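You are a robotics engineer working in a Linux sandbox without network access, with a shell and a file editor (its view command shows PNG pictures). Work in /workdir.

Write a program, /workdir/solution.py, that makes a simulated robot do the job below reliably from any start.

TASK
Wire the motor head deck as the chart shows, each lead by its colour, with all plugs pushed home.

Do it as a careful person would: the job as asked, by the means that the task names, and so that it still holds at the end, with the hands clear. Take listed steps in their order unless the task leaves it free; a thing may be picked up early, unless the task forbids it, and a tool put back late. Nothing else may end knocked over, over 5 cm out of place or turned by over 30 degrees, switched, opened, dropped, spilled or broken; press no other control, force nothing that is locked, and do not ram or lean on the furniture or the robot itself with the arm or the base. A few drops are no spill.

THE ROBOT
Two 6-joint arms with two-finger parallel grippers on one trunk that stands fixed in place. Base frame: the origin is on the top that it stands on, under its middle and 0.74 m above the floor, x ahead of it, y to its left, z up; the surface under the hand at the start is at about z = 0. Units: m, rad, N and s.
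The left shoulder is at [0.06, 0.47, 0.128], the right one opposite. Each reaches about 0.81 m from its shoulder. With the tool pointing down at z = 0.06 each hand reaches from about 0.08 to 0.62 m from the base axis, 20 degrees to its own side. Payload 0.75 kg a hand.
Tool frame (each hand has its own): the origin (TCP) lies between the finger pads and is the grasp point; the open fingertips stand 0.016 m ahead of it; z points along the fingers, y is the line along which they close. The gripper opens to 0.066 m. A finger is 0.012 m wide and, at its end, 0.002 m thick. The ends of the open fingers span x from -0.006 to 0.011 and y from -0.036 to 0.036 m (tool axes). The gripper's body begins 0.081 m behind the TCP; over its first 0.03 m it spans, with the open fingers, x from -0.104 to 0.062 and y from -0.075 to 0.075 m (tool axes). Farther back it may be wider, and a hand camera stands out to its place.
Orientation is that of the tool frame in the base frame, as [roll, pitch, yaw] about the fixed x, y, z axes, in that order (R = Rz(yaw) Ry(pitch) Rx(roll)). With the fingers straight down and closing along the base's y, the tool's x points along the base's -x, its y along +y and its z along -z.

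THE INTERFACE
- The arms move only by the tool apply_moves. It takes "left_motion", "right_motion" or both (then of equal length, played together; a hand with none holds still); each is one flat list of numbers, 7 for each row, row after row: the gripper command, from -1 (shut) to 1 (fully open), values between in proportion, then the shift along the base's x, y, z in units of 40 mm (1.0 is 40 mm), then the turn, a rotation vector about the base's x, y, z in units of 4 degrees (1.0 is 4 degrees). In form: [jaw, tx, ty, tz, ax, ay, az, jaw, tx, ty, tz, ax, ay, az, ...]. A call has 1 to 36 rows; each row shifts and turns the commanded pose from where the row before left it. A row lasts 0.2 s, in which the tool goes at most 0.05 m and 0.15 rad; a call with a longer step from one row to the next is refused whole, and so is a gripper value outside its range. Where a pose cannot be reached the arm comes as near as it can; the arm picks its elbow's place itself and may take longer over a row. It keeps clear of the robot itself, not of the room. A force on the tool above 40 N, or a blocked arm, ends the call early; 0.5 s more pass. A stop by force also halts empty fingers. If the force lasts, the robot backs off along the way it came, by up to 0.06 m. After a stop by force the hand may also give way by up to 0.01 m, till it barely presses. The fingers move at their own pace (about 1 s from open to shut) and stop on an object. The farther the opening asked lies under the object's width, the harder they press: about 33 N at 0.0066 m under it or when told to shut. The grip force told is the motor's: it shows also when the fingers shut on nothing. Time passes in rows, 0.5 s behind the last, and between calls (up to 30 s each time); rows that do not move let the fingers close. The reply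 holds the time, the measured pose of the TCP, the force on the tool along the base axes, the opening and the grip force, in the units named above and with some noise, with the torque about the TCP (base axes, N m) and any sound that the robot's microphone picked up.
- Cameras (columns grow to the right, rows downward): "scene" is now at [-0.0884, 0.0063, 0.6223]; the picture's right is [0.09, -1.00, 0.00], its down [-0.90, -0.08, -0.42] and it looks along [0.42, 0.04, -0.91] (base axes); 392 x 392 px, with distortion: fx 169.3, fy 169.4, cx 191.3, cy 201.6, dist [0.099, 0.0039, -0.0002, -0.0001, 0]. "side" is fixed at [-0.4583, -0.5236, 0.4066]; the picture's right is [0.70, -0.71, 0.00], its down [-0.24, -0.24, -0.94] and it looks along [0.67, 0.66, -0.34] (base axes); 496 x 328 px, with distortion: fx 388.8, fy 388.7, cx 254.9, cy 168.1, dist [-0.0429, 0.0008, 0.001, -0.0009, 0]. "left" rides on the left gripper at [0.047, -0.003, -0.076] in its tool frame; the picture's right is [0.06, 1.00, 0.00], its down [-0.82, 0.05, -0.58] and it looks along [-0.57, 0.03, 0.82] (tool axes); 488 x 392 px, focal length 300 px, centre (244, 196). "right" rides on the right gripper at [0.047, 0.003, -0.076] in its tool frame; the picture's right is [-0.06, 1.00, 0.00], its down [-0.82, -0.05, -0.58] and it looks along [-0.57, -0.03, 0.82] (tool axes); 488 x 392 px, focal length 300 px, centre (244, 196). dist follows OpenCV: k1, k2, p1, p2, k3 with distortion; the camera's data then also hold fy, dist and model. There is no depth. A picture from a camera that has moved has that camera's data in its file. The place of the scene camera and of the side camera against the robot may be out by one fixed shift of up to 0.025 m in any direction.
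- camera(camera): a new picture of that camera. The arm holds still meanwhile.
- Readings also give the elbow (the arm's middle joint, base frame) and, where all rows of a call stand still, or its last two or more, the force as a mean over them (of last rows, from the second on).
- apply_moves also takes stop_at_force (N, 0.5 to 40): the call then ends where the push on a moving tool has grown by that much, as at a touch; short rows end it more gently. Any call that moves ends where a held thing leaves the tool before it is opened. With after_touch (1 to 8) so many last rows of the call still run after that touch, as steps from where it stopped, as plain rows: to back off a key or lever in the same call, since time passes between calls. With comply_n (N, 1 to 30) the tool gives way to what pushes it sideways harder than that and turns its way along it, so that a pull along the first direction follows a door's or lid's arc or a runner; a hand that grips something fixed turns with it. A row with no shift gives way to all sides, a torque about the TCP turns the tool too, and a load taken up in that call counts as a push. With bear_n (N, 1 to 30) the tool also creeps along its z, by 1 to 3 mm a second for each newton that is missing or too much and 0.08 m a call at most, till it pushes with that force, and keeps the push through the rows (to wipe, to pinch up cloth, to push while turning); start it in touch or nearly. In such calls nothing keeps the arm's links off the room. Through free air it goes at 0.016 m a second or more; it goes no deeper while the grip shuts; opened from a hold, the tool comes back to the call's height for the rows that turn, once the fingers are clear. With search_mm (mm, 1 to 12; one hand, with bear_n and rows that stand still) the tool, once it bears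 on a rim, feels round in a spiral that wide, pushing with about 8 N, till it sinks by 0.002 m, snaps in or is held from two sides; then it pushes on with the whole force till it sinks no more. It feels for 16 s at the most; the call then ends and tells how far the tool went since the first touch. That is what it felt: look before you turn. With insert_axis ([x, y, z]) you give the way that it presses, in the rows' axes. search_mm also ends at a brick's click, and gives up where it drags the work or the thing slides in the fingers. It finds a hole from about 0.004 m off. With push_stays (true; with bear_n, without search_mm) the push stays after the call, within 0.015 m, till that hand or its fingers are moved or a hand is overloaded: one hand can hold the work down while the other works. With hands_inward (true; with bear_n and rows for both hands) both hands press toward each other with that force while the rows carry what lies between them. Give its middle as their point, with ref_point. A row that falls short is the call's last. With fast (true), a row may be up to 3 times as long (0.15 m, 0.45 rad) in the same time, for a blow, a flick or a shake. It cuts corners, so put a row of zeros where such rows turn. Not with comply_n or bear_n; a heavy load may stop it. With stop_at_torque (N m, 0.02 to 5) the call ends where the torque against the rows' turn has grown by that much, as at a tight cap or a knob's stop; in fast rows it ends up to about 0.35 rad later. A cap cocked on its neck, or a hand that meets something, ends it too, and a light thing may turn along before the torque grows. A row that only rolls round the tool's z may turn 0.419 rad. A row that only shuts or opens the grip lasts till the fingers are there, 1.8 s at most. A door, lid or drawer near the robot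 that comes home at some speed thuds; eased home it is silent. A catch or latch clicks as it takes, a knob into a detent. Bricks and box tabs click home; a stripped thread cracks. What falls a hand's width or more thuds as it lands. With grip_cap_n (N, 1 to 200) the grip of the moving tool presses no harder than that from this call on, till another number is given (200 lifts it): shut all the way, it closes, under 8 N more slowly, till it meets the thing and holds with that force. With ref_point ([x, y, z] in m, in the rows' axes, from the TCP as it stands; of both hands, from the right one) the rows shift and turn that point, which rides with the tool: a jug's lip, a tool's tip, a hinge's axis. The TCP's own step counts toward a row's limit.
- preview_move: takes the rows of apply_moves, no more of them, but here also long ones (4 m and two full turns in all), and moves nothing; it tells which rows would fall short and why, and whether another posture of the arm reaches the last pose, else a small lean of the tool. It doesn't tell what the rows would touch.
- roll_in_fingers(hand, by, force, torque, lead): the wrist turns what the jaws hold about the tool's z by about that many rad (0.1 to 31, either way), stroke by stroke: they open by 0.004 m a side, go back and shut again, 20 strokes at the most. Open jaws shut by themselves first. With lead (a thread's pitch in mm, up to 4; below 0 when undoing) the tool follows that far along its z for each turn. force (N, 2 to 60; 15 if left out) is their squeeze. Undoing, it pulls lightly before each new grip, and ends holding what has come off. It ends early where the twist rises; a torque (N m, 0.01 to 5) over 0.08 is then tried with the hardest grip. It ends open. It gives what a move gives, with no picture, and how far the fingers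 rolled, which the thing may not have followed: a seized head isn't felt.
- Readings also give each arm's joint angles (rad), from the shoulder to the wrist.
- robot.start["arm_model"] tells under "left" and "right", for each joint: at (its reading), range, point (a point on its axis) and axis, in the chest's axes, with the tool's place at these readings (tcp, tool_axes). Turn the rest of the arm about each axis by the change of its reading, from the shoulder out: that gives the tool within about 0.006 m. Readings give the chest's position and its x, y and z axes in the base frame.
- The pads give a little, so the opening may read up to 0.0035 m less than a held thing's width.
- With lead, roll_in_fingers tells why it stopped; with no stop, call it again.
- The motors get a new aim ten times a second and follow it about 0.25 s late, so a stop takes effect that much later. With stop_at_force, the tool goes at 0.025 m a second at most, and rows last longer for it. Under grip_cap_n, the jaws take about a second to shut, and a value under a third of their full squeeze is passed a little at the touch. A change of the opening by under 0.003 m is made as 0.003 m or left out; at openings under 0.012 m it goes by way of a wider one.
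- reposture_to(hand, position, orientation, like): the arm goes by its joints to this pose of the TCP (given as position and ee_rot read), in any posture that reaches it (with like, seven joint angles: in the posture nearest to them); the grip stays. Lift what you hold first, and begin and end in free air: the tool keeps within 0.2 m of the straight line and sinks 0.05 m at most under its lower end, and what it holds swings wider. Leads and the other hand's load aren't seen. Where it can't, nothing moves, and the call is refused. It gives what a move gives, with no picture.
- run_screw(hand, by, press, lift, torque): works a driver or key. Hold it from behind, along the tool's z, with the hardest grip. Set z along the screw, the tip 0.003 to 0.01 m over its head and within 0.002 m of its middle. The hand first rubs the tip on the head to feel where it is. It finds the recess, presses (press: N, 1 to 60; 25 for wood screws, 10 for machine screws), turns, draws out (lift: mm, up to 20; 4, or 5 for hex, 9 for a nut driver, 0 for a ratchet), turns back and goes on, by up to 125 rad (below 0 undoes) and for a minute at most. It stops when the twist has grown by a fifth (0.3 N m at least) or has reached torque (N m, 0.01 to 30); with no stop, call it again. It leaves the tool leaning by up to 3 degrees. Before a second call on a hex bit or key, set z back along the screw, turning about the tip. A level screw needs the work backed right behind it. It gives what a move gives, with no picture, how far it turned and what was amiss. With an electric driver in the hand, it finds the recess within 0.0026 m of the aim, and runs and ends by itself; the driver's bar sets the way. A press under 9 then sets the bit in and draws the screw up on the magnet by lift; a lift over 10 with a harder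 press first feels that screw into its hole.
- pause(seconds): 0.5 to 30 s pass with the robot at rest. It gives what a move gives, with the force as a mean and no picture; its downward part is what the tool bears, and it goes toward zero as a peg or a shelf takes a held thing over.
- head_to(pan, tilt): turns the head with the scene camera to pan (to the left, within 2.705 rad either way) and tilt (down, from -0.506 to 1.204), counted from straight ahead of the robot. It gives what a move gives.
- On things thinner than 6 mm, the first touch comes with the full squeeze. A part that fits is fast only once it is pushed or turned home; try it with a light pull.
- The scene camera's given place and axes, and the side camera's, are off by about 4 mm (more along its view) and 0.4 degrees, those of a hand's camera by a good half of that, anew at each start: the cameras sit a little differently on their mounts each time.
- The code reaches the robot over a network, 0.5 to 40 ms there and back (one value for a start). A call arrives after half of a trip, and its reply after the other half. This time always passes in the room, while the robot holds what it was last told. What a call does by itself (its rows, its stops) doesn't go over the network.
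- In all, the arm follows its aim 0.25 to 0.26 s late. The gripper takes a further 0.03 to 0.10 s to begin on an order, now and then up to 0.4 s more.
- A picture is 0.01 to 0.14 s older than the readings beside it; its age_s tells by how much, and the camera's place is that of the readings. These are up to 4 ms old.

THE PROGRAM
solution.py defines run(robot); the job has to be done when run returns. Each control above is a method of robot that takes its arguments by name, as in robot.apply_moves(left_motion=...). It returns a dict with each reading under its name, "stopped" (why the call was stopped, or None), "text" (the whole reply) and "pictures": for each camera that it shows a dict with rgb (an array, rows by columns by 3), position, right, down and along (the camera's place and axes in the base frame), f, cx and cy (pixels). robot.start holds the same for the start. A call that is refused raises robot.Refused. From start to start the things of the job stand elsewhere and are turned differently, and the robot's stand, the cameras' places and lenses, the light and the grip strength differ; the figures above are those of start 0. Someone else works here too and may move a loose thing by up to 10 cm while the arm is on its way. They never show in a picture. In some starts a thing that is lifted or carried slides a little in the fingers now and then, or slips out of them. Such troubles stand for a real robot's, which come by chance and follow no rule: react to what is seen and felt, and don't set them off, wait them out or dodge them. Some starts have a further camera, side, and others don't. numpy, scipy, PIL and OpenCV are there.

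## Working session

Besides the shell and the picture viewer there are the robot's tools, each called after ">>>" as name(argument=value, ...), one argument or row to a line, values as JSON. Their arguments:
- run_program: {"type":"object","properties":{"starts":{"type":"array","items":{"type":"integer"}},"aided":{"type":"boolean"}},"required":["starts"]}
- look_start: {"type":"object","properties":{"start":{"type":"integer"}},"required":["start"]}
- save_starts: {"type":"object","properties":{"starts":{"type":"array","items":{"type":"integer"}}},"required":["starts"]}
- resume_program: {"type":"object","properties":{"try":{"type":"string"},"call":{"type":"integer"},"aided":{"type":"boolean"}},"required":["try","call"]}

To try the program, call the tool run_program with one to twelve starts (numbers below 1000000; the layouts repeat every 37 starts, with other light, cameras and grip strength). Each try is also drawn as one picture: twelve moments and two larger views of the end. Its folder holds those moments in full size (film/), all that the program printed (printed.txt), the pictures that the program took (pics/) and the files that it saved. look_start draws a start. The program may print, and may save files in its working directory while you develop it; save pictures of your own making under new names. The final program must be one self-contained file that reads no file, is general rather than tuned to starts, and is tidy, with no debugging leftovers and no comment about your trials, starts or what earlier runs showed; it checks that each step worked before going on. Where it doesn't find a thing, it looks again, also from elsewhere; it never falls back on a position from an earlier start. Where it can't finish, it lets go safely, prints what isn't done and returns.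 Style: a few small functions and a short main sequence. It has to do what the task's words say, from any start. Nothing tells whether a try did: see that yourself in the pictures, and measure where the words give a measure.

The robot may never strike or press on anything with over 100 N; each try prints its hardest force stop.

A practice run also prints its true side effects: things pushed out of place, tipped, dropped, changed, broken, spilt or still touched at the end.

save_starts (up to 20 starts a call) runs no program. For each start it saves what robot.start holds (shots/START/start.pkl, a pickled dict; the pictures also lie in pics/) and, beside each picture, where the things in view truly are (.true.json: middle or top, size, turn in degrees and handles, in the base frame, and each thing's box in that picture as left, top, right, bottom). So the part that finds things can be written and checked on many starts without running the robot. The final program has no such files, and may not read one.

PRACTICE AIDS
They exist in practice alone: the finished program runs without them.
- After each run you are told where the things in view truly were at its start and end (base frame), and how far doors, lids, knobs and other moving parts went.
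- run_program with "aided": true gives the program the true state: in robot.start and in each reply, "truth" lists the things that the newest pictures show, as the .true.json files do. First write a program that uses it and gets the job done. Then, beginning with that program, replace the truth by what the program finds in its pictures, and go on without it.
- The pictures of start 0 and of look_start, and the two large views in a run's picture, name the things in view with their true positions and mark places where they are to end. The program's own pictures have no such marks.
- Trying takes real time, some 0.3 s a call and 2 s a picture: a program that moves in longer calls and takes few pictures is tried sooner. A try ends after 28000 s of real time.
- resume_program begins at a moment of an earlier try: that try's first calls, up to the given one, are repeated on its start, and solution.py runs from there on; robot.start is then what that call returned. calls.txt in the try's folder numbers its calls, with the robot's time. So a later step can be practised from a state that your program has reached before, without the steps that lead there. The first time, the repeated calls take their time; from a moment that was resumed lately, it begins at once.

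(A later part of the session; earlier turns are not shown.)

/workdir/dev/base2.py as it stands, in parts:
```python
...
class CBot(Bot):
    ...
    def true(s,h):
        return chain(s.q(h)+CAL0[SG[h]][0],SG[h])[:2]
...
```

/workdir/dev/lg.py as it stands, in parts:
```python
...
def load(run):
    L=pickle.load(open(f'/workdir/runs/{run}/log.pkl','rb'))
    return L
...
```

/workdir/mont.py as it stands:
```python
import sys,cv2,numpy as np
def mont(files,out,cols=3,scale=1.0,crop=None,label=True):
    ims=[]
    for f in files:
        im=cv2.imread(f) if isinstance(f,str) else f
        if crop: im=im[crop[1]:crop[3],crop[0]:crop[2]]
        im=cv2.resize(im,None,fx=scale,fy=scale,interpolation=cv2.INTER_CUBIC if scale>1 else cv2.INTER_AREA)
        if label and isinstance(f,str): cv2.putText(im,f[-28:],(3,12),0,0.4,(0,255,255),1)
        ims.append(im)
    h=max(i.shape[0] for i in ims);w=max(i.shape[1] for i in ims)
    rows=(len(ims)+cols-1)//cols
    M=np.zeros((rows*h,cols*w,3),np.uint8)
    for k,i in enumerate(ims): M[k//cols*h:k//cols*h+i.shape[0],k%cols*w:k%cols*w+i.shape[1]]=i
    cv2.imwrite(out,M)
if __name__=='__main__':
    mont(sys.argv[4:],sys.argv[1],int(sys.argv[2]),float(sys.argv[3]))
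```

```bash
cd /workdir; cat src/f_pick.py
```

```text
# ---------------------------------------------------------------- taking up a plug

class Lead:
    """A lead, the two sockets that it joins, and where it was seen last."""
    SLACK = 0.16

    def __init__(self, colour, sockets, deck):
        self.colour, self.sockets, self.place, self.misses = colour, sockets, None, 0
        self.length = np.linalg.norm(deck.sockets[sockets[0]] - deck.sockets[sockets[1]]) + self.SLACK


def survey(arm, deck, place):
    """Looks down on the bench at that place."""
    arm.opening = OPEN
    travel(arm, looking_pose(arm, place * [1, 1, 0] + [-0.03, 0, 0.28], place * [1, 1, 0] + 0.02 * X, np.pi), 0.17)
    view = arm.look()
    keep(view=view.pose, tool=view.tool, tag="survey")
    return BenchView(view, deck)


def search_places(deck, arm):
    near = deck.middle[1] + 0.19 * arm.side
    return [np.array([x, y, 0]) for x, y in ((0.33, near), (0.1, near - 0.03 * arm.side), (0.12, 0.28 * arm.side), (0.27, 0.33 * arm.side), (0.28, 0.46 * arm.side), (0.42, 0.36 * arm.side))]


def find_leads(arms, deck, leads):
    """Notes where each lead lies: at its clearest plug, or else at its clearest stretch of cord."""
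    benches = []
    for arm in arms:
        make_way(arms, arm)
        benches += [survey(arm, deck, place) for place in search_places(deck, arm)]
    for lead in leads:
        found = [fit for bench in benches for fit in bench.plugs(lead.colour)] or [fit for bench in benches for fit in bench.cords(lead.colour)]
        if found:
            lead.place = carry(max(found, key=lambda fit: fit[0])[1], -0.03 * X)


def pick_pose(arm, deck, plug, leans=(30, 22, 15, 8, 0, -10)):
    """The hand's pose with its fingertips on the bench on both sides of the lying plug, or None."""
    fingertips = np.array([[x, y, 0.016] for x in (-0.006, 0.006) for y in (-0.013, 0.013)])
    for twist, lean in itertools.product((0, 7, -7, 14, -14), leans):
        pose = hand_pose(heading_of(plug) + twist * DEG, lean * DEG, carry(plug, (PIN + BODY / 2 - GRIP) * X), PAD)
        pose[2, 3] -= carry(pose, fingertips)[:, 2].min()
        free = not deck.covers(carry(pose, np.r_[fingertips, fingertips * [1.5, 1.2, 0]]), 2 * MM).any()
        if free and deck.suits(arm, pose, shifted(pose, 0.07 * Z)) and arm.clears_itself(*(shifted(pose, up * Z) for up in (0.15, 0.07, 0))):
            return pose


def crowding(bench, plug):
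    return max(bench.clutter(plug @ frame(origin=[-0.006, y, 0]), 0.009, 0.003) for y in (-0.012, 0.012))


def find_loose(arm, deck, lead, benches, finder):
    """The pose of a plug or a stretch of cord that the hand can take, from the first of these pictures that shows one, or None."""
    for bench in benches:
        found = sorted(finder(bench, lead.colour)[:60], key=lambda fit: crowding(bench, fit[1]) - fit[0])
        note("survey", lead.colour, [(round(float(s), 2), (deck.local(p[:3, 3])[:2] / MM).round().tolist(), round(heading_of(p) / DEG), round(float(crowding(bench, p)), 2)) for s, p in found[:3]])
        for _, pose in found[lead.misses % 2:] + found[:1]:
            if crowding(bench, pose) < 0.5 and pick_pose(arm, deck, pose) is not None:
                return pose


def close_in(arm, deck, lead, thing, finder):
    """Looks at the lying thing from close by till the hand hovers right over it; gives its pose and the pose to grip it in."""
    pose = pick_pose(arm, deck, thing)
    for _ in range(3):
        if pose is None:
            break
        travel(arm, shifted(pose, 0.07 * Z), 0.15 if np.linalg.norm((arm.tool() - pose)[:2, 3]) > 0.05 else 0)
        view = arm.look()
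        keep(view=view.pose, tool=view.tool, tag="hover", colour=lead.colour)
        near = finder(BenchView(view, deck), lead.colour, thing[:3, 3], 0.03)
        if not near:
            raise Trouble("it is no longer where it was")
        before, thing = thing, min(near, key=lambda fit: np.linalg.norm((fit[1] - thing)[:3] @ [0.05, 0, 0, 10]) - fit[0])[1]
        note(lead.colour, "hover", round(near[0][0], 2), (thing - before)[:2, 3] / MM, round(heading_of(thing) / DEG))
        pose = pick_pose(arm, deck, thing)
        if pose is not None and thing[:3, 0] @ before[:3, 0] > 0.95 and np.linalg.norm((thing - before)[:3, 3]) < 0.015:
            return thing, pose
    raise Trouble("the hand could not get over it")


def pinch(arm, pose, thinnest, thickest):
    """Sets the fingertips down at the pose and shuts them on a thing of that thickness."""
    arm.opening = 0.021
    arm.settle(shifted(pose, 0.02 * Z), PAD, 1.5 * MM)
    arm.press([pose], -2 * Z, PAD, step=0.01)
    note("down", (arm.tool() - pose)[:3, 3] / MM @ pose[:3, :3], "lean", round(np.arcsin(pose[2, 0]) / DEG))
    if arm.tool()[2, 3] > pose[2, 3] + 0.005:
        raise Trouble("the fingers met something beside it")
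    arm.grip(0, 3)
    note("width", arm.width / MM)
    if not thinnest < arm.width < thickest:
        arm.grip(0.021)
        raise Trouble("the fingers did not get it alone")


def take(arm, deck, lead, plug):
    """Grips the lying plug and lifts it; gives its pose in the hand."""
    plug, pose = close_in(arm, deck, lead, plug, BenchView.plugs)
    pinch(arm, pose, 0.0085, 0.013)
    held = np.linalg.inv(arm.tool()) @ plug @ frame(origin=(PIN + BODY / 2) * X)
    rise(arm, 0.045)
    return frame(held_pose(slant_of(held))[:3, :3], held[:3, 3] * [1, 0, 1])


def shift_lead(arm, deck, lead, cord, spot):
    """Draws a lead whose plugs cannot be taken to a free spot, by its cord."""
    pinch(arm, close_in(arm, deck, lead, cord, BenchView.cords)[1], 0.001, 0.006)
    pose = arm.tool()
    way = (spot - pose[:3, 3]) * [1, 1, 0]
    arm.move(shifted(pose, 0.08 * Z), shifted(pose, way + 0.08 * Z))
    lead.place = spot


def check_grip(arm):
    if arm.width < 0.008:
        raise Trouble("the plug slipped out of the fingers")


# ---------------------------------------------------------------- standing a plug up in the fingers

def swing_poses(deck, held, slant, angle):
    """The hand's poses that keep the pin's tip at the foot of the rim while the plug turns in the fingers to that slant."""
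    foot, pad, now = deck.rim(angle, MM) + 0.002 * Z, carry(held, -GRIP * X), slant_of(held)
    return [hand_pose(heading_of(deck.pose) + angle + np.pi, (25 * DEG - b) / 3, foot, pad + GRIP * np.array([np.sin(b), 0, np.cos(b)]))
            for b in np.linspace(now, slant, int(abs(now - slant) / (7 * DEG)) + 2)]


class Lane:
    """The free bench on one side of the deck: angles at which the hand can work at the rim, and a spot for a lead's loose end."""

    def __init__(self, arm, deck, lead, socket):
        def cost(angle, beyond, along, across, pull):
            patch = frame(deck.pose[:3, :3] @ turn(angle * Z), deck.rim(angle, beyond))
            return self.bench.clutter(patch, along, across, lead.colour) + pull * np.linalg.norm((patch[:3, 3] - deck.sockets[socket])[:2])

        self.bench = survey(arm, deck, deck.middle + [0, 0.21 * arm.side, 0])
        angles = np.radians([*range(72, 130, 7), 152, 160, 170]) * arm.side
        self.angles = sorted((angle for angle in angles if deck.suits(arm, *swing_poses(deck, held_pose(80 * DEG), 25 * DEG, angle))),
                             key=lambda angle: cost(angle, 0.022, 0.018, 0.01, 3))
        spots = [(angle, beyond) for angle in np.radians(range(85, 135, 5)) * arm.side for beyond in (0.08, 0.1, 0.12)
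                 if np.linalg.norm((deck.rim(angle, beyond) - arm.shoulder)[:2]) > 0.21]
        self.spot = deck.rim(*min(spots, key=lambda spot: cost(*spot, 0.04, 0.03, 1)))
        note("lane", np.degrees(self.angles[:3]), deck.local(self.spot)[:2] / MM)


def turn_upright(arm, deck, held, slant, angle):
    """With a light grip, sets the pin against the deck's rim and swings the hand over it."""
    swing, inward = swing_poses(deck, held, slant, angle), unit(deck.middle - deck.rim(angle))
    start = shifted(swing[0], 0.002 * Z - 0.007 * inward)
    travel(arm, shifted(start, 0.025 * Z - 0.005 * inward), 0.08)
    arm.settle(start, held[:3, 3], 1.5 * MM, 2)
    arm.play(rest=1, grip_cap_n=8)
    arm.press([swing[0], *swing], 3 * inward, held[:3, 3])
    note("swing", round(angle / DEG), (arm.tool() - swing[-1])[:3, 3] / MM @ turn(heading_of(swing[0]) * Z), arm.force)
    arm.press([shifted(swing[-1], -0.008 * inward)], 0 * Z, PAD, grip_cap_n=200)


def measure_held(arm, deck, angle):
    """Looks at the held plug against the bench beside the deck; gives its pose in the hand."""
    views, usual = [], held_pose(30 * DEG)[:3, 3]
    for aside, beyond in ((-3.5, 0.022), (3.5, 0.04), (-7, 0.055), (8, 0.02)):
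        pose = hand_pose(heading_of(deck.pose) + angle + np.pi, 0, deck.rim(angle + aside * DEG, beyond) + 0.035 * Z, usual)
        travel(arm, pose, 0.14 if np.linalg.norm((arm.tool() - pose)[:2, 3]) > 0.07 else 0)
        check_grip(arm)
        views.append(arm.look())
        keep(view=views[-1].pose, tool=arm.tool(), mount=arm.mount(), tag="pivoted", colour=arm.colour, n=len(views))
        if len(views) > 1:
            score, held = see_held(views, arm.mount(), arm.width)
            note("held", round(score, 1), "slant", round(slant_of(held) / DEG), "slid", (carry(held, -GRIP * X) - PAD) @ held[:3, :3] / MM, true_held(arm, held))
            if score > (5, 4.5, 3.4)[len(views) - 2]:
                return held
    raise Trouble("the plug was not made out in the fingers")


def socket_poses(arm, deck, socket, held):
    """The hand's poses that stand the held plug on the socket, those that face the shoulder first."""
    place = deck.sockets[socket]
    poses = [hand_pose(bearing(arm.shoulder - place) + aside * DEG, -slant_of(held), place, held[:3, 3]) for aside in sorted(range(-90, 91, 10), key=abs)]
    return [pose for pose in poses if deck.suits(arm, shifted(pose, -0.02 * Z), shifted(pose, 0.07 * Z))]


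def best_slant(arm, deck, socket):
    for slant in np.arange(30, 56, 4) * DEG:
        if all(socket_poses(arm, deck, socket, held_pose(slant + change)) for change in (-5 * DEG, 0, 2 * DEG)):
            return slant
    raise Trouble(f"{socket} is out of the {arm.name} hand's reach")


def stand_up(arm, deck, socket, held, angles):
    """Turns the plug in the fingers till it can be stood on the socket; gives its pose in the hand."""
    slant = best_slant(arm, deck, socket)
    for attempt in range(4):
        if slant_of(held) < slant + 9 * DEG and socket_poses(arm, deck, socket, held):
            return held
        if not slant < slant_of(held) < 87 * DEG or attempt == 3:
            raise Trouble("the plug does not sit in the fingers as needed")
        turn_upright(arm, deck, held, slant, angles[attempt % len(angles)])
        held = measure_held(arm, deck, angles[attempt % len(angles)])
```

```bash
cd /workdir; cat src/g_plug.py src/h_job.py; cat dev/log.py dev/f8.py
```

```text
# ---------------------------------------------------------------- carrying a plug to its socket

def gap(points, *line):
    """The least distance, seen from above, between the points and a line with corners."""
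    along = np.concatenate([np.linspace(a, b, 40) for a, b in zip(line, line[1:])])
    return min((np.linalg.norm((along - point)[:, :2], axis=1).min() for point in points), default=1)


def choose_pose(arm, deck, socket, held, anchor, tried):
    """The hand's pose at the socket that keeps the fingers off other plugs, and the cord, on its way to its anchor, off the sockets."""
    def merit(pose):
        loop = place - 0.03 * level(heading_of(pose))
        again = sum(np.cos(heading_of(pose) - heading_of(other)) > 0.8 for other in tried)
        facing = level(heading_of(pose)) @ level(bearing(arm.shoulder - place))
        cord_room = min(gap(empty, place, loop, anchor), 0.015) + min(gap([place], loop, anchor), 0.022)
        return 5 * deck.finger_room(pose, socket) + cord_room + 0.004 * facing - 0.02 * again

    place, empty = deck.sockets[socket], [other for name, other in deck.sockets.items() if name not in {*deck.filled, socket}]
    return max(socket_poses(arm, deck, socket, held), key=merit)


def raised_pose(arm, place, height, like):
    """The hand high over that place, tipped toward its shoulder, with its wrist rolled as in the other pose."""
    for lower, lean in itertools.product((0, 0.03, 0.06), (30, 45, 60)):
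        pose = hand_pose(bearing(arm.shoulder - place), -lean * DEG, np.r_[place[:2], height - lower], PAD)
        if arm.reaches(pose):
            return arm.tool(np.r_[arm.joints(pose)[:5], arm.joints(like)[5]])
    raise Trouble("the lead cannot be lifted high enough")


def lay_out(arm, deck, lead, pose, spot):
    """Lifts the lead till it hangs free, and lays its other plug down at the spot, pin outward, on the way to the pose."""
    outward, start = unit((spot - pose[:3, 3]) * [1, 1, 0]), arm.tool()[:3, 3]
    spot = spot + 0.04 * level(heading_of(pose))
    if deck.covers(start):
        arm.move(raised_pose(arm, start, lead.length + 0.11, pose), step=0.02)
    arm.move(raised_pose(arm, spot + 0.025 * outward, lead.length + 0.08, pose), step=0.025)
    arm.play(rest=5)
    keep_scene(arm, "hang")
    check_grip(arm)
    arm.move(raised_pose(arm, spot + 0.025 * outward, lead.length + 0.025, pose), raised_pose(arm, spot - 0.04 * outward, lead.length - 0.03, pose),
             shifted(pose, 0.05 * Z + 0.015 * outward), shifted(pose, 0.02 * Z), step=0.02)


def carry_over(arm, deck, socket, held, pose, anchor):
    """Carries a lead's second plug to just above its socket, past the first on the side that keeps the cord behind the fingers."""
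    place, here = deck.sockets[socket], carry(arm.tool(), held[:3, 3])
    over = [shifted(pose, np.r_[stop[:2], 0.11] - place) for stop in (here, *(anchor + far * level(heading_of(pose)) for far in (0.07, 0.05, 0.03)), place)]
    start, passes = ([stop for stop in stops if deck.suits(arm, stop)][:1] for stops in (over[:1], over[1:-1]))
    arm.move(shifted(arm.tool(), (0.1 - here[2]) * Z), *start, *passes, over[-1], shifted(pose, 0.02 * Z))


# ---------------------------------------------------------------- plugging in and out

def depth(arm, deck, socket, tip):
    return deck.sockets[socket][2] - carry(arm.tool(), tip)[2]


def probe(arm, deck, socket, tip, pose):
    """Sets the pin down at the pose and leans on it lightly; tells whether it sinks in."""
    for height in (0.01, 0.006, 0.003):
        arm.move(shifted(pose, height * Z))
    arm.press([shifted(pose, -MM * Z)], 0 * Z, tip)
    axes = turn(heading_of(pose) * Z)
    text = [(carry(arm.tool(), tip) - carry(pose, tip)) @ axes / MM]
    for push in (7, 7, 8, 10, 12):
        before = depth(arm, deck, socket, tip)
        arm.press([arm.tool()], -push * Z, tip)
        text += [(carry(arm.tool(), tip) - carry(pose, tip)) @ axes / MM, arm.force @ axes]
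        if depth(arm, deck, socket, tip) > 0.005 or depth(arm, deck, socket, tip) < before + MM and arm.force[2] > 7.5:
            break
    note("probe", "YES" if depth(arm, deck, socket, tip) > 0.004 else "NO ", *text, true_plug(arm, arm.colour))
    return depth(arm, deck, socket, tip) > 0.004


def feel_for_socket(arm, deck, socket, held, pose):
    """Looks for the hole and probes there till the pin goes in; tells whether it did."""
    tip, place = held[:3, 3], deck.sockets[socket]
    arm.move(shifted(pose, 0.014 * Z))
    view = arm.look()
    keep(view=view.pose, tool=view.tool, mount=view.mount, tag="over", colour=arm.colour, socket=socket, held=held)
    check_grip(arm)
    clear, hole = see_hole(view, place)
    note("over", socket, round(float(clear), 2), (hole - place)[:2] / MM, true_plug(arm, arm.colour))
    aim = (hole if clear > 0.6 else place) - place
    return any(probe(arm, deck, socket, tip, shifted(pose, aim + turn(heading_of(pose) * Z)[:, :2] @ aside * MM))
               for aside in ((0, 0), (0, 0), (-1.5, 0), (1.5, 0), (0, 1.3), (0, -1.3), (-3, 0), (3, 0), (0, 0)))


def push_home(arm, deck, socket, tip):
    """Pushes straight down, harder and harder, till the plug has snapped in and is seated; tells whether it did."""
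    home, push = shifted(arm.tool(), (depth(arm, deck, socket, tip) - PIN) * Z), -8 * Z
    for _ in range(9):
        enough = 20 if "snap" in arm.heard else 35
        if not arm.press([home], push, tip):
            break
        note("push", push, (carry(arm.tool(), tip) - deck.sockets[socket]) / MM, arm.force)
        if arm.force[2] > enough or depth(arm, deck, socket, tip) > PIN + 0.006:
            break
        push = push + 0.5 * arm.force * [1, 1, 0] - min(7, 37 - arm.force[2]) * Z
    arm.press([arm.tool()], -2 * Z, tip)
    return "snap" in arm.heard


def clear_of(pose):
    """The way of the open fingers from a standing plug."""
    return shifted(pose, 0.025 * Z - 0.02 * pose[:3, 2]), shifted(pose, 0.06 * Z - 0.04 * pose[:3, 2])


def let_go(arm):
    arm.grip(0.02)
    arm.move(*clear_of(arm.tool()))


def pull_out(arm, deck, socket, tip):
    """Pulls the held plug straight up, harder and harder, till it is free."""
    start = arm.tool()
    for pull in range(4, 36, 7):
        if depth(arm, deck, socket, tip) > 0.005:
            arm.press([shifted(start, 0.004 * Z)], pull * Z, tip)
    arm.press([shifted(start, 0.035 * Z)], 0 * Z, tip, step=0.02)
    arm.retrim()


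def grip_standing(arm, deck, socket):
    """Grips the plug that stands in the socket; gives its pose in the hand."""
    held, before = held_pose(best_slant(arm, deck, socket)), deck.filled[socket]
    pose = shifted(max(socket_poses(arm, deck, socket, held), key=lambda pose: 500 * deck.finger_room(pose, socket) + pose[:2, 0] @ before[:2, 0]), -PIN * Z)
    near, far = clear_of(pose)
    arm.opening = 0.021
    travel(arm, far, 0.17)
    arm.settle(near, PAD)
    arm.press([pose], 0 * Z, PAD, step=0.01)
    arm.grip(0, 3)
    note("unplug", (arm.tool() - pose)[:3, 3] / MM, arm.width / MM)
    if not 0.0085 < arm.width < 0.013:
        let_go(arm)
        raise Trouble(f"the plug in {socket} could not be gripped")
    return frame(held[:3, :3], carry(np.linalg.inv(arm.tool()), deck.sockets[socket] - PIN * Z) * [1, 0, 1])


def unplug(arm, deck, socket):
    """Takes a plug out of its socket again and gives its pose in the hand; one that will not come is pushed back home."""
    arm.heard = ""
    for _ in range(3):
        held = grip_standing(arm, deck, socket)
        pull_out(arm, deck, socket, held[:3, 3])
        if "pop" in arm.heard:
            note("pulled", true_plug(arm, arm.colour))
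            del deck.filled[socket]
            return held
        let_go(arm)
    push_home(arm, deck, socket, grip_standing(arm, deck, socket)[:3, 3])
    let_go(arm)
    raise Trouble(f"the plug did not come out of {socket}")


def plug_in(arm, deck, lead, socket, held, lane):
    """Brings the held plug into the socket and lets go of it once it is home."""
    first, tried = [deck.sockets[name] for name in lead.sockets if name in deck.filled], []
    for attempt in range(4):
        check_grip(arm)
        if attempt:
            held = measure_held(arm, deck, lane.angles[0])
        held = stand_up(arm, deck, socket, held, lane.angles)
        pose = choose_pose(arm, deck, socket, held, first[0] if first else lane.spot, tried)
        note("route", round(np.degrees(heading_of(pose) - bearing(arm.shoulder - deck.sockets[socket]) + np.pi) % 360 - 180))
        if first:
            carry_over(arm, deck, socket, held, pose, first[0])
        else:
            lay_out(arm, deck, lead, pose, lane.spot)
        lead.place, arm.heard = lane.spot, ""
        home = feel_for_socket(arm, deck, socket, held, pose) and push_home(arm, deck, socket, held[:3, 3])
        keep_view(arm, "home" if home else "failed", colour=arm.colour, socket=socket, held=held)
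        note("HOME" if home else "FAILED", true_plug(arm, arm.colour))
        if home:
            deck.filled[socket] = pose
            return let_go(arm)
        pull_out(arm, deck, socket, held[:3, 3])
        tried.append(pose)
    raise Trouble(f"the plug did not go into {socket}")


def lay_down(arm, deck, spot):
    """Puts what the hand may hold on the bench at the spot, and lifts the hand."""
    if arm.opening == 0 and arm.width > 0.001:
        outward = unit(spot - deck.middle)
        pose = hand_pose(bearing(outward), 15 * DEG, spot - 0.02 * outward + 0.04 * Z)
        travel(arm, pose, 0.14 if deck.covers(arm.tool()[:3, 3]) else 0.08)
    arm.grip(0.025)
    rise(arm, 0.15)


# ---------------------------------------------------------------- the job

def connect(arms, deck, lead):
    """Puts one more plug of this lead into a socket, or brings the lead to where that can be done."""
    arm = arms[int(lead.place[1] < deck.middle[1])]
    arm.colour = lead.colour  # dev
    near, far = sorted(lead.sockets, key=lambda name: (name not in deck.filled, np.linalg.norm(deck.sockets[name] - deck.rim(100 * DEG * arm.side))))
    begun = near in deck.filled
    make_way(arms, arm)
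    lane = Lane(arm, deck, lead, near)
    places = [lead.place, *sorted(search_places(deck, arm), key=lambda place: np.linalg.norm(place - lead.place))[:2 if begun else 6]]
    note("=====", lead.colour, far if begun else near, "misses", lead.misses)

    def benches():
        return itertools.chain([lane.bench], (survey(arm, deck, place) for place in places))

    plug = find_loose(arm, deck, lead, benches(), BenchView.plugs) if lead.misses % 3 < 2 else None
    try:
        if plug is not None:
            lead.place = carry(plug, -0.03 * X)
            plug_in(arm, deck, lead, far if begun else near, take(arm, deck, lead, plug), lane)
        elif begun:
            plug_in(arm, deck, lead, near, unplug(arm, deck, near), lane)
        elif (cord := find_loose(arm, deck, lead, benches(), BenchView.cords)) is not None:
            shift_lead(arm, deck, lead, cord, lane.spot)
        else:
            find_leads(arms, deck, [lead])
            raise Trouble("it was not where it had been")
        lead.misses = 0
    finally:
        lay_down(arm, deck, lane.spot)


def unfinished(deck, leads):
    return [lead for lead in leads if not set(lead.sockets) <= set(deck.filled)]


def wire(arms, deck, lead):
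    """Works on one lead till both its plugs are home, a few tries at most."""
    for _ in range(7):
        try:
            if unfinished(deck, [lead]):
                connect(arms, deck, lead)
        except Trouble as trouble:
            note("TROUBLE", trouble)
            print(f"The {lead.colour} lead needs another try: {trouble}.")
            lead.misses += 1


def check_sockets(arms, deck):
    """Looks at the deck from four places; a socket whose hole shows twice has lost its plug."""
    holes = []
    for arm, back in itertools.product(arms, (0.06, 0.01)):
        make_way(arms, arm)
        arm.opening = OPEN
        travel(arm, looking_pose(arm, deck.middle + [-back, 0.03 * arm.side, 0.28], deck.middle + [-0.03, 0, 0.04], np.pi), 0.2)
        view = arm.look()
        keep(view=view.pose, tool=view.tool, tag="final")
        note("check", np.array([see_hole(view, place)[0] for place in deck.sockets.values()]))
        holes += [name for name, place in deck.sockets.items() if see_hole(view, place)[0] > 0.82]
    deck.filled = {name: pose for name, pose in deck.filled.items() if holes.count(name) < 2}


def wire_deck(arms, deck, leads):
    """Wires the leads, those that lie in the way beside the deck first, and comes back to any that is left."""
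    for _ in range(3):
        find_leads(arms, deck, unfinished(deck, leads))
        found = [lead for lead in unfinished(deck, leads) if lead.place is not None]
        note({l.colour: (deck.local(l.place)[:2] / MM).round().tolist() for l in found})
        for lead in sorted(found, key=lambda lead: np.linalg.norm((abs(deck.local(lead.place)) - DISC_RADIUS * Y) * [0.5, 1, 0])):
            wire(arms, deck, lead)
        check_sockets(arms, deck)
        if not unfinished(deck, leads):
            return
    raise Trouble("no plug is home in " + ", ".join(name for name in SOCKETS if name not in deck.filled))


def run(robot):
    arms = [Arm(robot, "left", 1), Arm(robot, "right", -1)]
    try:
        make_way(arms)
        deck = Deck(calibrate(arms, find_deck(robot)))
        keep(deck=deck.pose, errors=[a.errors for a in arms])
        leads = [Lead(colour, sockets, deck) for colour, sockets in read_chart(arms, deck).items()]
        wire_deck(arms, deck, leads)
        print("Done: every plug has snapped home as the chart shows.")
    except (Trouble, robot.Refused) as trouble:
        print(f"Not done: {trouble}.")
    with contextlib.suppress(Trouble, robot.Refused):
        make_way(arms)


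# ---- development only
import pickle, traceback, time
np.set_printoptions(precision=2, suppress=True, linewidth=200)
LOG = []
CLOCK = [0]
NOTES = open("notes.txt", "w") if __name__ != "offline" else __import__("sys").stdout
def note(*a):
    print("%6.1f #%d" % (CLOCK[0], sum(1 for l in LOG if 'call' in l)), *a, file=NOTES, flush=True)
def keep(**k):
    LOG.append(k)
class Logged:
    def __init__(s, robot):
        s.robot, s.start, s.Refused, s.truth = robot, robot.start, robot.Refused, robot.start.get("truth")
    def __getattr__(s, name):
        def call(**k):
            r = getattr(s.robot, name)(**k)
            CLOCK[0] = r.get("t", CLOCK[0])
            if "truth" in r: s.truth = r["truth"]
            q = {a: b for a, b in r.items() if a != "pictures"}
            q["pictures"] = {c: {a: (cv2.imencode(".png", b)[1] if a == "rgb" else b) for a, b in p.items()} for c, p in (r.get("pictures") or {}).items()}
            LOG.append(dict(call=name, args=k, reply=q))
            if name == "apply_moves" and (r["stopped"] or "out of reach" in r["text"] or "heard" in r):
                note("   !", (r["stopped"] or "")[:110], [(a, b) for a, b in r.items() if "reach" in a or a == "heard"])
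            return r
        return call
def logged(main):
    def run(robot):
        t = time.time()
        try:
            main(Logged(robot))
        except Exception:
            traceback.print_exc(file=__import__("sys").stdout)
        print("wall %.0f cpu %.0f" % (time.time() - t, time.process_time()))
        pickle.dump(LOG, open("log.pkl", "wb"))
    return run
def keep_view(arm, tag, **k):
    v = arm.look(); keep(view=v.pose, tag=tag, tool=arm.tool(), **k); return v
def true_plug(arm, colour):
    P=[t for t in (arm.robot.truth or []) if t['name']==colour+' bullet plug']
    if not P: return None
    t=min(P,key=lambda t:np.linalg.norm(t['centre']-arm.tool()[:3,3]))
    return (np.array(t['centre'])/MM).round(), t.get('yaw'), t.get('tilt')
def true_held(arm, held):
    t=true_plug(arm, arm.colour)
    if t is None or t[1] is None: return None
    return "true slant %.0f dz %.1f"%(t[2]-np.arcsin(arm.tool()[2,0])/DEG, carry(arm.tool()@held,-0.0235*X)[2]/MM-t[0][2])
def keep_scene(arm, tag):
    if SCENES:
        arm.robot.camera(camera="side" if "side" in arm.robot.start["pictures"] else "scene"); keep(tag=tag, view=np.eye(4), colour=arm.colour)
SCENES = False
run=logged(run)
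```

```bash
cd /workdir; ls shots | tr '\n' ' '; echo; ls runs | tr '\n' ' '; echo; python3 - <<'E'
import json,glob
f=sorted(glob.glob('shots/5/pics/*scene*.true.json'))[0]
d=json.load(open(f))
print(type(d), d.keys() if isinstance(d,dict) else len(d))
for t in (d['things'] if isinstance(d,dict) and 'things' in d else d): print(t)
E
cat dev/t70.py; cat dev/t69.py; cat dev/off.py dev/data.py
```

```text
0 1 10 11 12 13 14 15 16 17 18 19 2 20 21 22 23 3 4 5 6 7 8 9 
003_start0 004_start0 005_start0 006_start0 007_start0 008_start0 009_start0 010_start0 011_start0 012_start0 013_start0 014_start0 015_start0 015_start12 015_start16 015_start4 016_start1 016_start122 016_start2 016_start3 016_start43 016_start44 016_start45 016_start5 016_start83 016_start84 017_start1 017_start2 017_start44 017_start84 018_start2 018_start44 019_start0 020_start0 020_start1 020_start11 020_start14 020_start15 020_start18 020_start2 020_start20 020_start3 020_start5 020_start7 020_start9 021_start0 021_start1 021_start2 021_start3 022_start0 023_start0 023_start1 023_start2 023_start3 024_start0 024_start1 024_start2 024_start3 025_start4 025_start5 025_start6 025_start7 026_start4 027_start10 027_start11 027_start12 027_start4 027_start5 027_start7 027_start8 027_start9 028_start37 028_start38 028_start39 028_start40 028_start41 028_start42 028_start43 028_start44 028_start45 028_start46 028_start47 028_start48 029_start13 029_start14 029_start15 029_start16 029_start17 029_start18 029_start19 029_start20 
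<class 'dict'> dict_keys(['time_s', 'things'])
{'name': 'brown lead', 'centre': [0.272, 0.248, 0.003], 'corners': [[0.22, 0.224, 0.006], [0.323, 0.237, 0.002], [0.319, 0.271, 0.002], [0.195, 0.249, 0.006]], 'top_z': 0.006, 'box': [122, 188, 135, 218]}
{'name': 'brown bullet plug', 'centre': [0.173, 0.247, 0.006], 'size': [0.011, 0.011, 0.048], 'yaw': -85.0, 'tilt': 89, 'foot_top_z': [0.0, 0.012], 'box': [120, 218, 125, 231]}
{'name': 'brown bullet plug', 'centre': [0.198, 0.221, 0.006], 'size': [0.011, 0.011, 0.048], 'yaw': -82.0, 'tilt': 90, 'foot_top_z': [0.0, 0.011], 'box': [130, 212, 134, 224]}
{'name': 'black lead', 'centre': [0.241, -0.139, 0.003], 'corners': [[0.282, -0.178, 0.006], [0.293, -0.151, 0.004], [0.172, -0.098, 0.006], [0.172, -0.098, 0.006]], 'top_z': 0.006, 'box': [221, 198, 242, 227]}
{'name': 'black bullet plug', 'centre': [0.15, -0.098, 0.006], 'size': [0.011, 0.011, 0.048], 'yaw': -91.0, 'tilt': 90, 'foot_top_z': [0.0, 0.011], 'box': [220, 227, 224, 240]}
{'name': 'black bullet plug', 'centre': [0.17, -0.132, 0.006], 'size': [0.011, 0.011, 0.048], 'yaw': -91.0, 'tilt': 90, 'foot_top_z': [0.0, 0.011], 'box': [229, 222, 234, 235]}
{'name': 'blue lead', 'centre': [0.261, 0.285, 0.003], 'corners': [[0.313, 0.251, 0.004], [0.323, 0.281, 0.004], [0.183, 0.323, 0.006], [0.192, 0.287, 0.006]], 'top_z': 0.006, 'box': [101, 188, 131, 221]}
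{'name': 'blue bullet plug', 'centre': [0.162, 0.329, 0.006], 'size': [0.011, 0.011, 0.048], 'yaw': -104.0, 'tilt': 90, 'foot_top_z': [0.0, 0.011], 'box': [94, 221, 102, 234]}
{'name': 'blue bullet plug', 'centre': [0.171, 0.292, 0.006], 'size': [0.011, 0.011, 0.048], 'yaw': -103.0, 'tilt': 90, 'foot_top_z': [0.0, 0.011], 'box': [106, 218, 113, 232]}
{'name': 'green lead', 'centre': [0.361, 0.334, 0.002], 'corners': [[0.387, 0.288, 0.002], [0.409, 0.315, 0.002], [0.31, 0.392, 0.006], [0.306, 0.353, 0.006]], 'top_z': 0.006, 'box': [92, 171, 125, 192]}
{'name': 'green bullet plug', 'centre': [0.292, 0.405, 0.006], 'size': [0.011, 0.011, 0.048], 'yaw': -127.0, 'tilt': 90, 'foot_top_z': [0.0, 0.011], 'box': [81, 190, 93, 199]}
{'name': 'green bullet plug', 'centre': [0.288, 0.366, 0.006], 'size': [0.011, 0.011, 0.048], 'yaw': -127.0, 'tilt': 90, 'foot_top_z': [0.0, 0.011], 'box': [92, 192, 103, 200]}
{'name': 'red lead', 'centre': [0.257, -0.2, 0.002], 'corners': [[0.205, -0.244, 0.006], [0.322, -0.189, 0.002], [0.311, -0.162, 0.002], [0.173, -0.222, 0.006]], 'top_z': 0.006, 'box': [236, 192, 263, 228]}
{'name': 'red bullet plug', 'centre': [0.153, -0.232, 0.006], 'size': [0.011, 0.011, 0.048], 'yaw': -65.0, 'tilt': 90, 'foot_top_z': [0.0, 0.011], 'box': [257, 228, 266, 241]}
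{'name': 'red bullet plug', 'centre': [0.186, -0.254, 0.006], 'size': [0.011, 0.011, 0.048], 'yaw': -65.0, 'tilt': 90, 'foot_top_z': [0.0, 0.011], 'box': [262, 220, 271, 231]}
{'name': 'white lead', 'centre': [0.449, -0.33, 0.002], 'corners': [[0.404, -0.382, 0.006], [0.507, -0.314, 0.002], [0.491, -0.283, 0.002], [0.369, -0.364, 0.006]], 'top_z': 0.006, 'box': [261, 157, 290, 183]}
# least distance of the hand to the chart card, per call
from data import *
import re
box=lambda x0,x1,y0,y1,z0,z1,n=5: np.array(list(itertools.product(np.linspace(x0,x1,n),np.linspace(y0,y1,n),np.linspace(z0,z1,3))))
P=np.r_[box(-0.104,0.062,-0.04,0.04,-0.16,-0.081),box(-0.03,0.03,-0.075,0.075,-0.11,-0.081),box(-0.01,0.01,-0.04,0.04,-0.08,0.016),box(-0.035,0.035,-0.035,0.035,-0.22,-0.16)]
for r in sorted(glob.glob('/workdir/runs/'+sys.argv[1])):
    name=r.split('/')[-1]; L=load(name); d=[l for l in L if 'deck' in l][0]; deck=Deck(d['deck']); err=dict(zip(('left','right'),d['errors']))
    C=list(views(name,['chart'])); chart=see_chart([v for v in C if not v.info.get('end')][-1],deck)[0]; inv=np.linalg.inv(chart)
    if C[-1].info.get('end'):
        e=see_chart(C[-1],deck)[0]; print(name,'chart moved',((e-chart)[:3,3]/MM).round(),round(np.degrees(bearing(e[:,1])-bearing(chart[:,1]))))
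    notes={}
    for line in open(r+'/notes.txt'):
        m=re.match(r'\s*([\d.]+) #(\d+) (.*)',line)
        if m: notes.setdefault(int(m[2]),m[3][:22])
    last={}; out=[]
    for n,l in enumerate([l for l in L if 'call' in l],1):
        if l['call']!='apply_moves': continue
        for h,side in(('left',1),('right',-1)):
            q=np.delete(l['reply'][h+'_joint angles'],2)
            if h+'_motion' in l['args'] and h in last:
                T=chain(last[h],side)[0]; best=1
                for row in np.array(l['args'][h+'_motion']).reshape(-1,7):
                    s=row[1:]*ROW; T=frame(turn(s[3:])@T[:3,:3],T[:3,3]+s[:3])
                    W=chain(joints_for(T,side)+err[h][:6],side)[0]; p=carry(inv@W,P)
                    dist=np.linalg.norm(p-np.clip(p,[-0.128,-0.27,0],[0.19,0.135,0]),axis=1).min()
                    best=min(best,dist)
                out.append((round(best/MM),n,h[0],notes[min([k for k in notes if k>=n] or [max(notes)])]))
            last[h]=q
    print(name,sorted(out)[:7])
# first (after parking) and last film frames
from off import *
ims=[]
for pat in sys.argv[1:]:
  for r in sorted(glob.glob('/workdir/runs/'+pat)):
    F=sorted(glob.glob(r+'/film/*.png'))
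    for f in (F[0],F[-1]):
        im=cv2.imread(f)[...,::-1][40:320,190:450].copy(); cv2.putText(im,r.split('/')[-1][2:],(2,272),0,0.5,(255,0,255),2); ims.append(im)
show(ims,8,0.95)
import glob,sys
sys.path.insert(0,'/workdir'); sys.path.insert(0,'/workdir/dev')
_g=globals(); _n=__name__; __name__='offline'
for f in sorted(glob.glob('/workdir/src/[a-y]_*.py'))+['/workdir/dev/log.py']:
    exec(compile(open(f).read(),f,'exec'),_g)
__name__=_n
from lg import *
from mont import mont as _mont
def show(ims,cols=3,scale=1,out='/workdir/tmp/a.png'):
    _mont([np.ascontiguousarray(i[...,::-1]) if i.ndim==3 else cv2.cvtColor(i,cv2.COLOR_GRAY2BGR) for i in ims],out,cols,scale)
from off import *
def views(pattern,tags):
    for r in sorted(glob.glob('/workdir/runs/'+pattern)):
        name=r.split('/')[-1]; L=load(name); deck=None
        for i,l in enumerate(L):
            if 'deck' in l: deck=l['deck']
            if l.get('tag') in tags:
                v=View(pic(L[i-1])); v.pose=l['view']; v.tool=l.get('tool'); v.deck=deck; v.run=name; v.info=l; v.things=things(L[i-1]); v.hand=L[i-1]['args']['camera']
                yield v
```

```bash
cd /workdir; python3 - <<'E'
import json,glob,numpy as np
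for s in range(24):
    T={}
    for f in glob.glob(f'shots/{s}/pics/*.true.json'):
        for t in json.load(open(f))['things']:
            T[(t['name'],tuple(t['centre']))]=t
    names={n for n,_ in T}
    if s==5: print(names); print([t for (n,_),t in T.items() if 'lead' not in n and 'plug' not in n and 'socket' not in n])
    deck=[t for (n,_),t in T.items() if 'deck' in n]
    P=np.array([c for n,c in T if 'bullet' in n])
    d=np.array(deck[0]['centre']) if deck else np.zeros(3)
    far=P[np.argsort(-P[:,0])[:3]]
    print(s,'deck',d[:2],'n',len(P),'x',P[:,0].min(),P[:,0].max(),'|y|',abs(P[:,1]).max(),'far rel',(far-d)[:,:2].round(2).tolist())
E
```

```text
0 deck [0. 0.] n 10 x 0.082 0.297 |y| 0.445 far rel [[0.3, 0.23], [0.28, 0.26], [0.23, -0.16]]
1 deck [0. 0.] n 10 x 0.16 0.297 |y| 0.509 far rel [[0.3, 0.51], [0.29, 0.47], [0.25, -0.21]]
2 deck [0. 0.] n 10 x 0.143 0.367 |y| 0.314 far rel [[0.37, 0.27], [0.36, 0.31], [0.23, 0.19]]
3 deck [0. 0.] n 10 x 0.11 0.298 |y| 0.352 far rel [[0.3, -0.35], [0.28, -0.32], [0.2, 0.12]]
4 deck [0. 0.] n 10 x -0.006 0.193 |y| 0.333 far rel [[0.19, -0.3], [0.17, -0.27], [0.14, 0.3]]
{'black lead', 'white lead', 'black bullet plug', 'blue lead', 'red bullet plug', 'red lead', 'brown lead', 'blue bullet plug', 'green bullet plug', 'brown bullet plug', 'green lead'}
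[]
5 deck [0. 0.] n 10 x 0.15 0.292 |y| 0.405 far rel [[0.29, 0.4], [0.29, 0.37], [0.2, 0.22]]
6 deck [0. 0.] n 10 x 0.132 0.297 |y| 0.374 far rel [[0.3, 0.34], [0.29, 0.37], [0.22, 0.28]]
7 deck [0. 0.] n 10 x 0.108 0.357 |y| 0.429 far rel [[0.36, -0.22], [0.34, -0.18], [0.3, 0.4]]
8 deck [0. 0.] n 10 x 0.116 0.298 |y| 0.31 far rel [[0.3, 0.21], [0.29, 0.28], [0.28, 0.24]]
9 deck [0. 0.] n 10 x 0.022 0.27 |y| 0.384 far rel [[0.27, -0.3], [0.25, -0.27], [0.22, 0.35]]
10 deck [0. 0.] n 10 x 0.097 0.313 |y| 0.376 far rel [[0.31, 0.14], [0.3, 0.18], [0.27, 0.34]]
11 deck [0. 0.] n 10 x 0.122 0.346 |y| 0.472 far rel [[0.35, -0.22], [0.33, -0.18], [0.29, 0.29]]
12 deck [0. 0.] n 10 x 0.116 0.329 |y| 0.363 far rel [[0.33, 0.33], [0.3, 0.36], [0.28, 0.12]]
13 deck [0. 0.] n 10 x 0.097 0.336 |y| 0.336 far rel [[0.34, 0.15], [0.31, 0.18], [0.18, 0.24]]
14 deck [0. 0.] n 10 x 0.065 0.258 |y| 0.459 far rel [[0.26, 0.22], [0.22, 0.24], [0.22, 0.44]]
15 deck [0. 0.] n 10 x -0.012 0.175 |y| 0.379 far rel [[0.18, 0.35], [0.15, -0.22], [0.15, 0.38]]
16 deck [0. 0.] n 10 x 0.116 0.338 |y| 0.5 far rel [[0.34, 0.47], [0.32, 0.31], [0.31, 0.5]]
17 deck [0. 0.] n 10 x 0.158 0.358 |y| 0.364 far rel [[0.36, 0.34], [0.33, 0.36], [0.25, 0.22]]
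18 deck [0. 0.] n 10 x 0.103 0.305 |y| 0.331 far rel [[0.3, -0.26], [0.27, -0.24], [0.26, 0.29]]
19 deck [0. 0.] n 10 x 0.118 0.397 |y| 0.371 far rel [[0.4, 0.17], [0.37, 0.2], [0.32, -0.3]]
20 deck [0. 0.] n 10 x 0.13 0.316 |y| 0.413 far rel [[0.32, 0.39], [0.3, -0.21], [0.28, 0.41]]
21 deck [0. 0.] n 10 x 0.065 0.253 |y| 0.341 far rel [[0.25, -0.23], [0.23, -0.2], [0.12, -0.24]]
22 deck [0. 0.] n 10 x 0.179 0.285 |y| 0.385 far rel [[0.28, -0.22], [0.28, -0.18], [0.22, 0.17]]
23 deck [0. 0.] n 10 x 0.139 0.288 |y| 0.381 far rel [[0.29, 0.27], [0.28, 0.31], [0.24, -0.19]]
```

```bash
cd /workdir/dev; cat t59.py; cat t66.py; cat ov.py mk_over.py t71.py; python3 t59.py '02[79]*'
```

```text
# height history of plugs that ever stand >=1.5 mm high after HOME
from off import *
import re
for r in sorted(glob.glob('/workdir/runs/'+sys.argv[1])):
    name=r.split('/')[-1]; L=load(name); deck=Deck([l['deck'] for l in L if 'deck' in l][0]); n=0; H={}
    for l in L:
        n+='call' in l
        if l.get('tag')=='home': H[l['socket']]=(l['colour'],[])
        if 'call' in l:
            for s,(col,h) in H.items():
                P=[x for x in things(l) if x['name']==col+' bullet plug' and np.linalg.norm(np.array(x['centre'])[:2]-deck.sockets[s][:2])<0.006]
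                if P:
                    z=round((P[0]['centre'][2]-deck.sockets[s][2])/MM-9.7)
                    if not h or h[-1][1]!=z: h.append((n,z,P[0].get('tilt')))
    for s,(col,h) in H.items():
        if any(x[1]>=1 for x in h): print(name,s,h[:8])
# 'over' and 'home' pictures for given run:socket pairs
from data import *
ims=[]
for a in sys.argv[1:]:
    r,s=a.split(':'); s=s.replace('_',' ')
    V=[v for v in views(r,['over','home','failed']) if v.info['socket']==s]
    for v in V[-2:]:
        im=cv2.resize(v.rgb[0:200,144:344],None,fx=1.6,fy=1.6,interpolation=cv2.INTER_CUBIC)
        cv2.putText(im,'%s %s %s'%(r[9:],s,v.info['tag']),(2,im.shape[0]-6),0,0.6,(255,0,255),2); ims.append(im)
show(ims,6,1)
from off import *
S=pickle.load(open('/workdir/tmp/over.pkl','rb'))
def vw(c,k=''):
    v=View(pic(dict(reply=dict(pictures=c['pic'+k])))); v.pose=c['view'+k]; return v
# data set: every 'over' picture with the outcome of the push that followed
from off import *
S=[]
for pat in sys.argv[1:]:
  for r in sorted(glob.glob('/workdir/runs/'+pat)):
    name=r.split('/')[-1]; L=load(name); deck=Deck([l['deck'] for l in L if 'deck' in l][0]); cur=None; filled={}; items=[]
    for i,l in enumerate(L):
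        if l.get('tag')=='over':
            cur=dict(run=name,socket=l['socket'],colour=l['colour'],pic=L[i-1]['reply']['pictures'],view=l['view'],tool=l['tool'],mount=l['mount'],held=l['held'],deck=deck.pose,filled=dict(filled))
        if l.get('tag') in('home','failed') and cur:
            c=dict(cur); c.update(home=l['tag']=='home',pic2=L[i-1]['reply']['pictures'],view2=l['view'],tool2=l['tool'],i=i,z=None); items.append(c)
            if c['home']: filled[l['socket']]=l['colour']
    for c in items:
        if c['home']:
            place=deck.sockets[c['socket']]
            for l in L[c['i']:]:
                if 'call' in l:
                    P=[x for x in things(l) if x['name']==c['colour']+' bullet plug' and np.linalg.norm(np.array(x['centre'])[:2]-place[:2])<0.006]
                    if P: c['z']=round((P[0]['centre'][2]-place[2])/MM-9.7)
    S+=items
pickle.dump(S,open('/workdir/tmp/over.pkl','wb')); print(len(S))
from ov import *
ims=[]
for k,c in list(enumerate(S))[int(sys.argv[1]):int(sys.argv[2])]:
    v=vw(c); place=Deck(c['deck']).sockets[c['socket']]; x,y=v.project(place).round().astype(int)
    im=cv2.getRectSubPix(v.rgb,(130,110),(float(x),float(y+15))).copy()
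    bad=not c['home'] or (c['z'] or 0)>=1
    cv2.putText(im,'%d %s'%(k,'F' if not c['home'] else '?' if c['z'] is None else c['z']),(2,12),0,0.5,(255,0,255) if bad else (0,255,255),2 if bad else 1); ims.append(im)
show(ims,14,1.07)
027_start10 MOTOR A [(541, 1, 2)]
027_start12 BOARD N [(425, 1, 1)]
027_start12 MAINS E [(683, 2, 1)]
027_start4 MAINS N [(475, 1, 2)]
027_start4 BOARD N [(514, 2, 1)]
027_start7 SWITCH IN [(164, 2, 1)]
027_start8 MAINS E [(620, 1, 1)]
027_start9 BOARD L [(193, 2, 2)]
027_start9 MOTOR A [(462, 1, 1)]
029_start13 BOARD N [(151, 1, 1)]
029_start15 MAINS N [(197, 2, 2)]
029_start15 MOTOR E [(360, 1, 2), (385, 2, 2)]
029_start16 BOARD N [(480, 2, 1)]
029_start16 MAINS E [(558, 2, 2)]
029_start19 SWITCH OUT [(330, 2, 1)]
```

```bash
cd /workdir/dev; python3 t66.py 027_start12:MAINS_E 027_start4:BOARD_N 027_start7:SWITCH_IN 027_start9:BOARD_L 029_start15:MAINS_N 029_start15:MOTOR_E 029_start16:BOARD_N 029_start16:MAINS_E 029_start19:SWITCH_OUT
```

```text
(no output)
```

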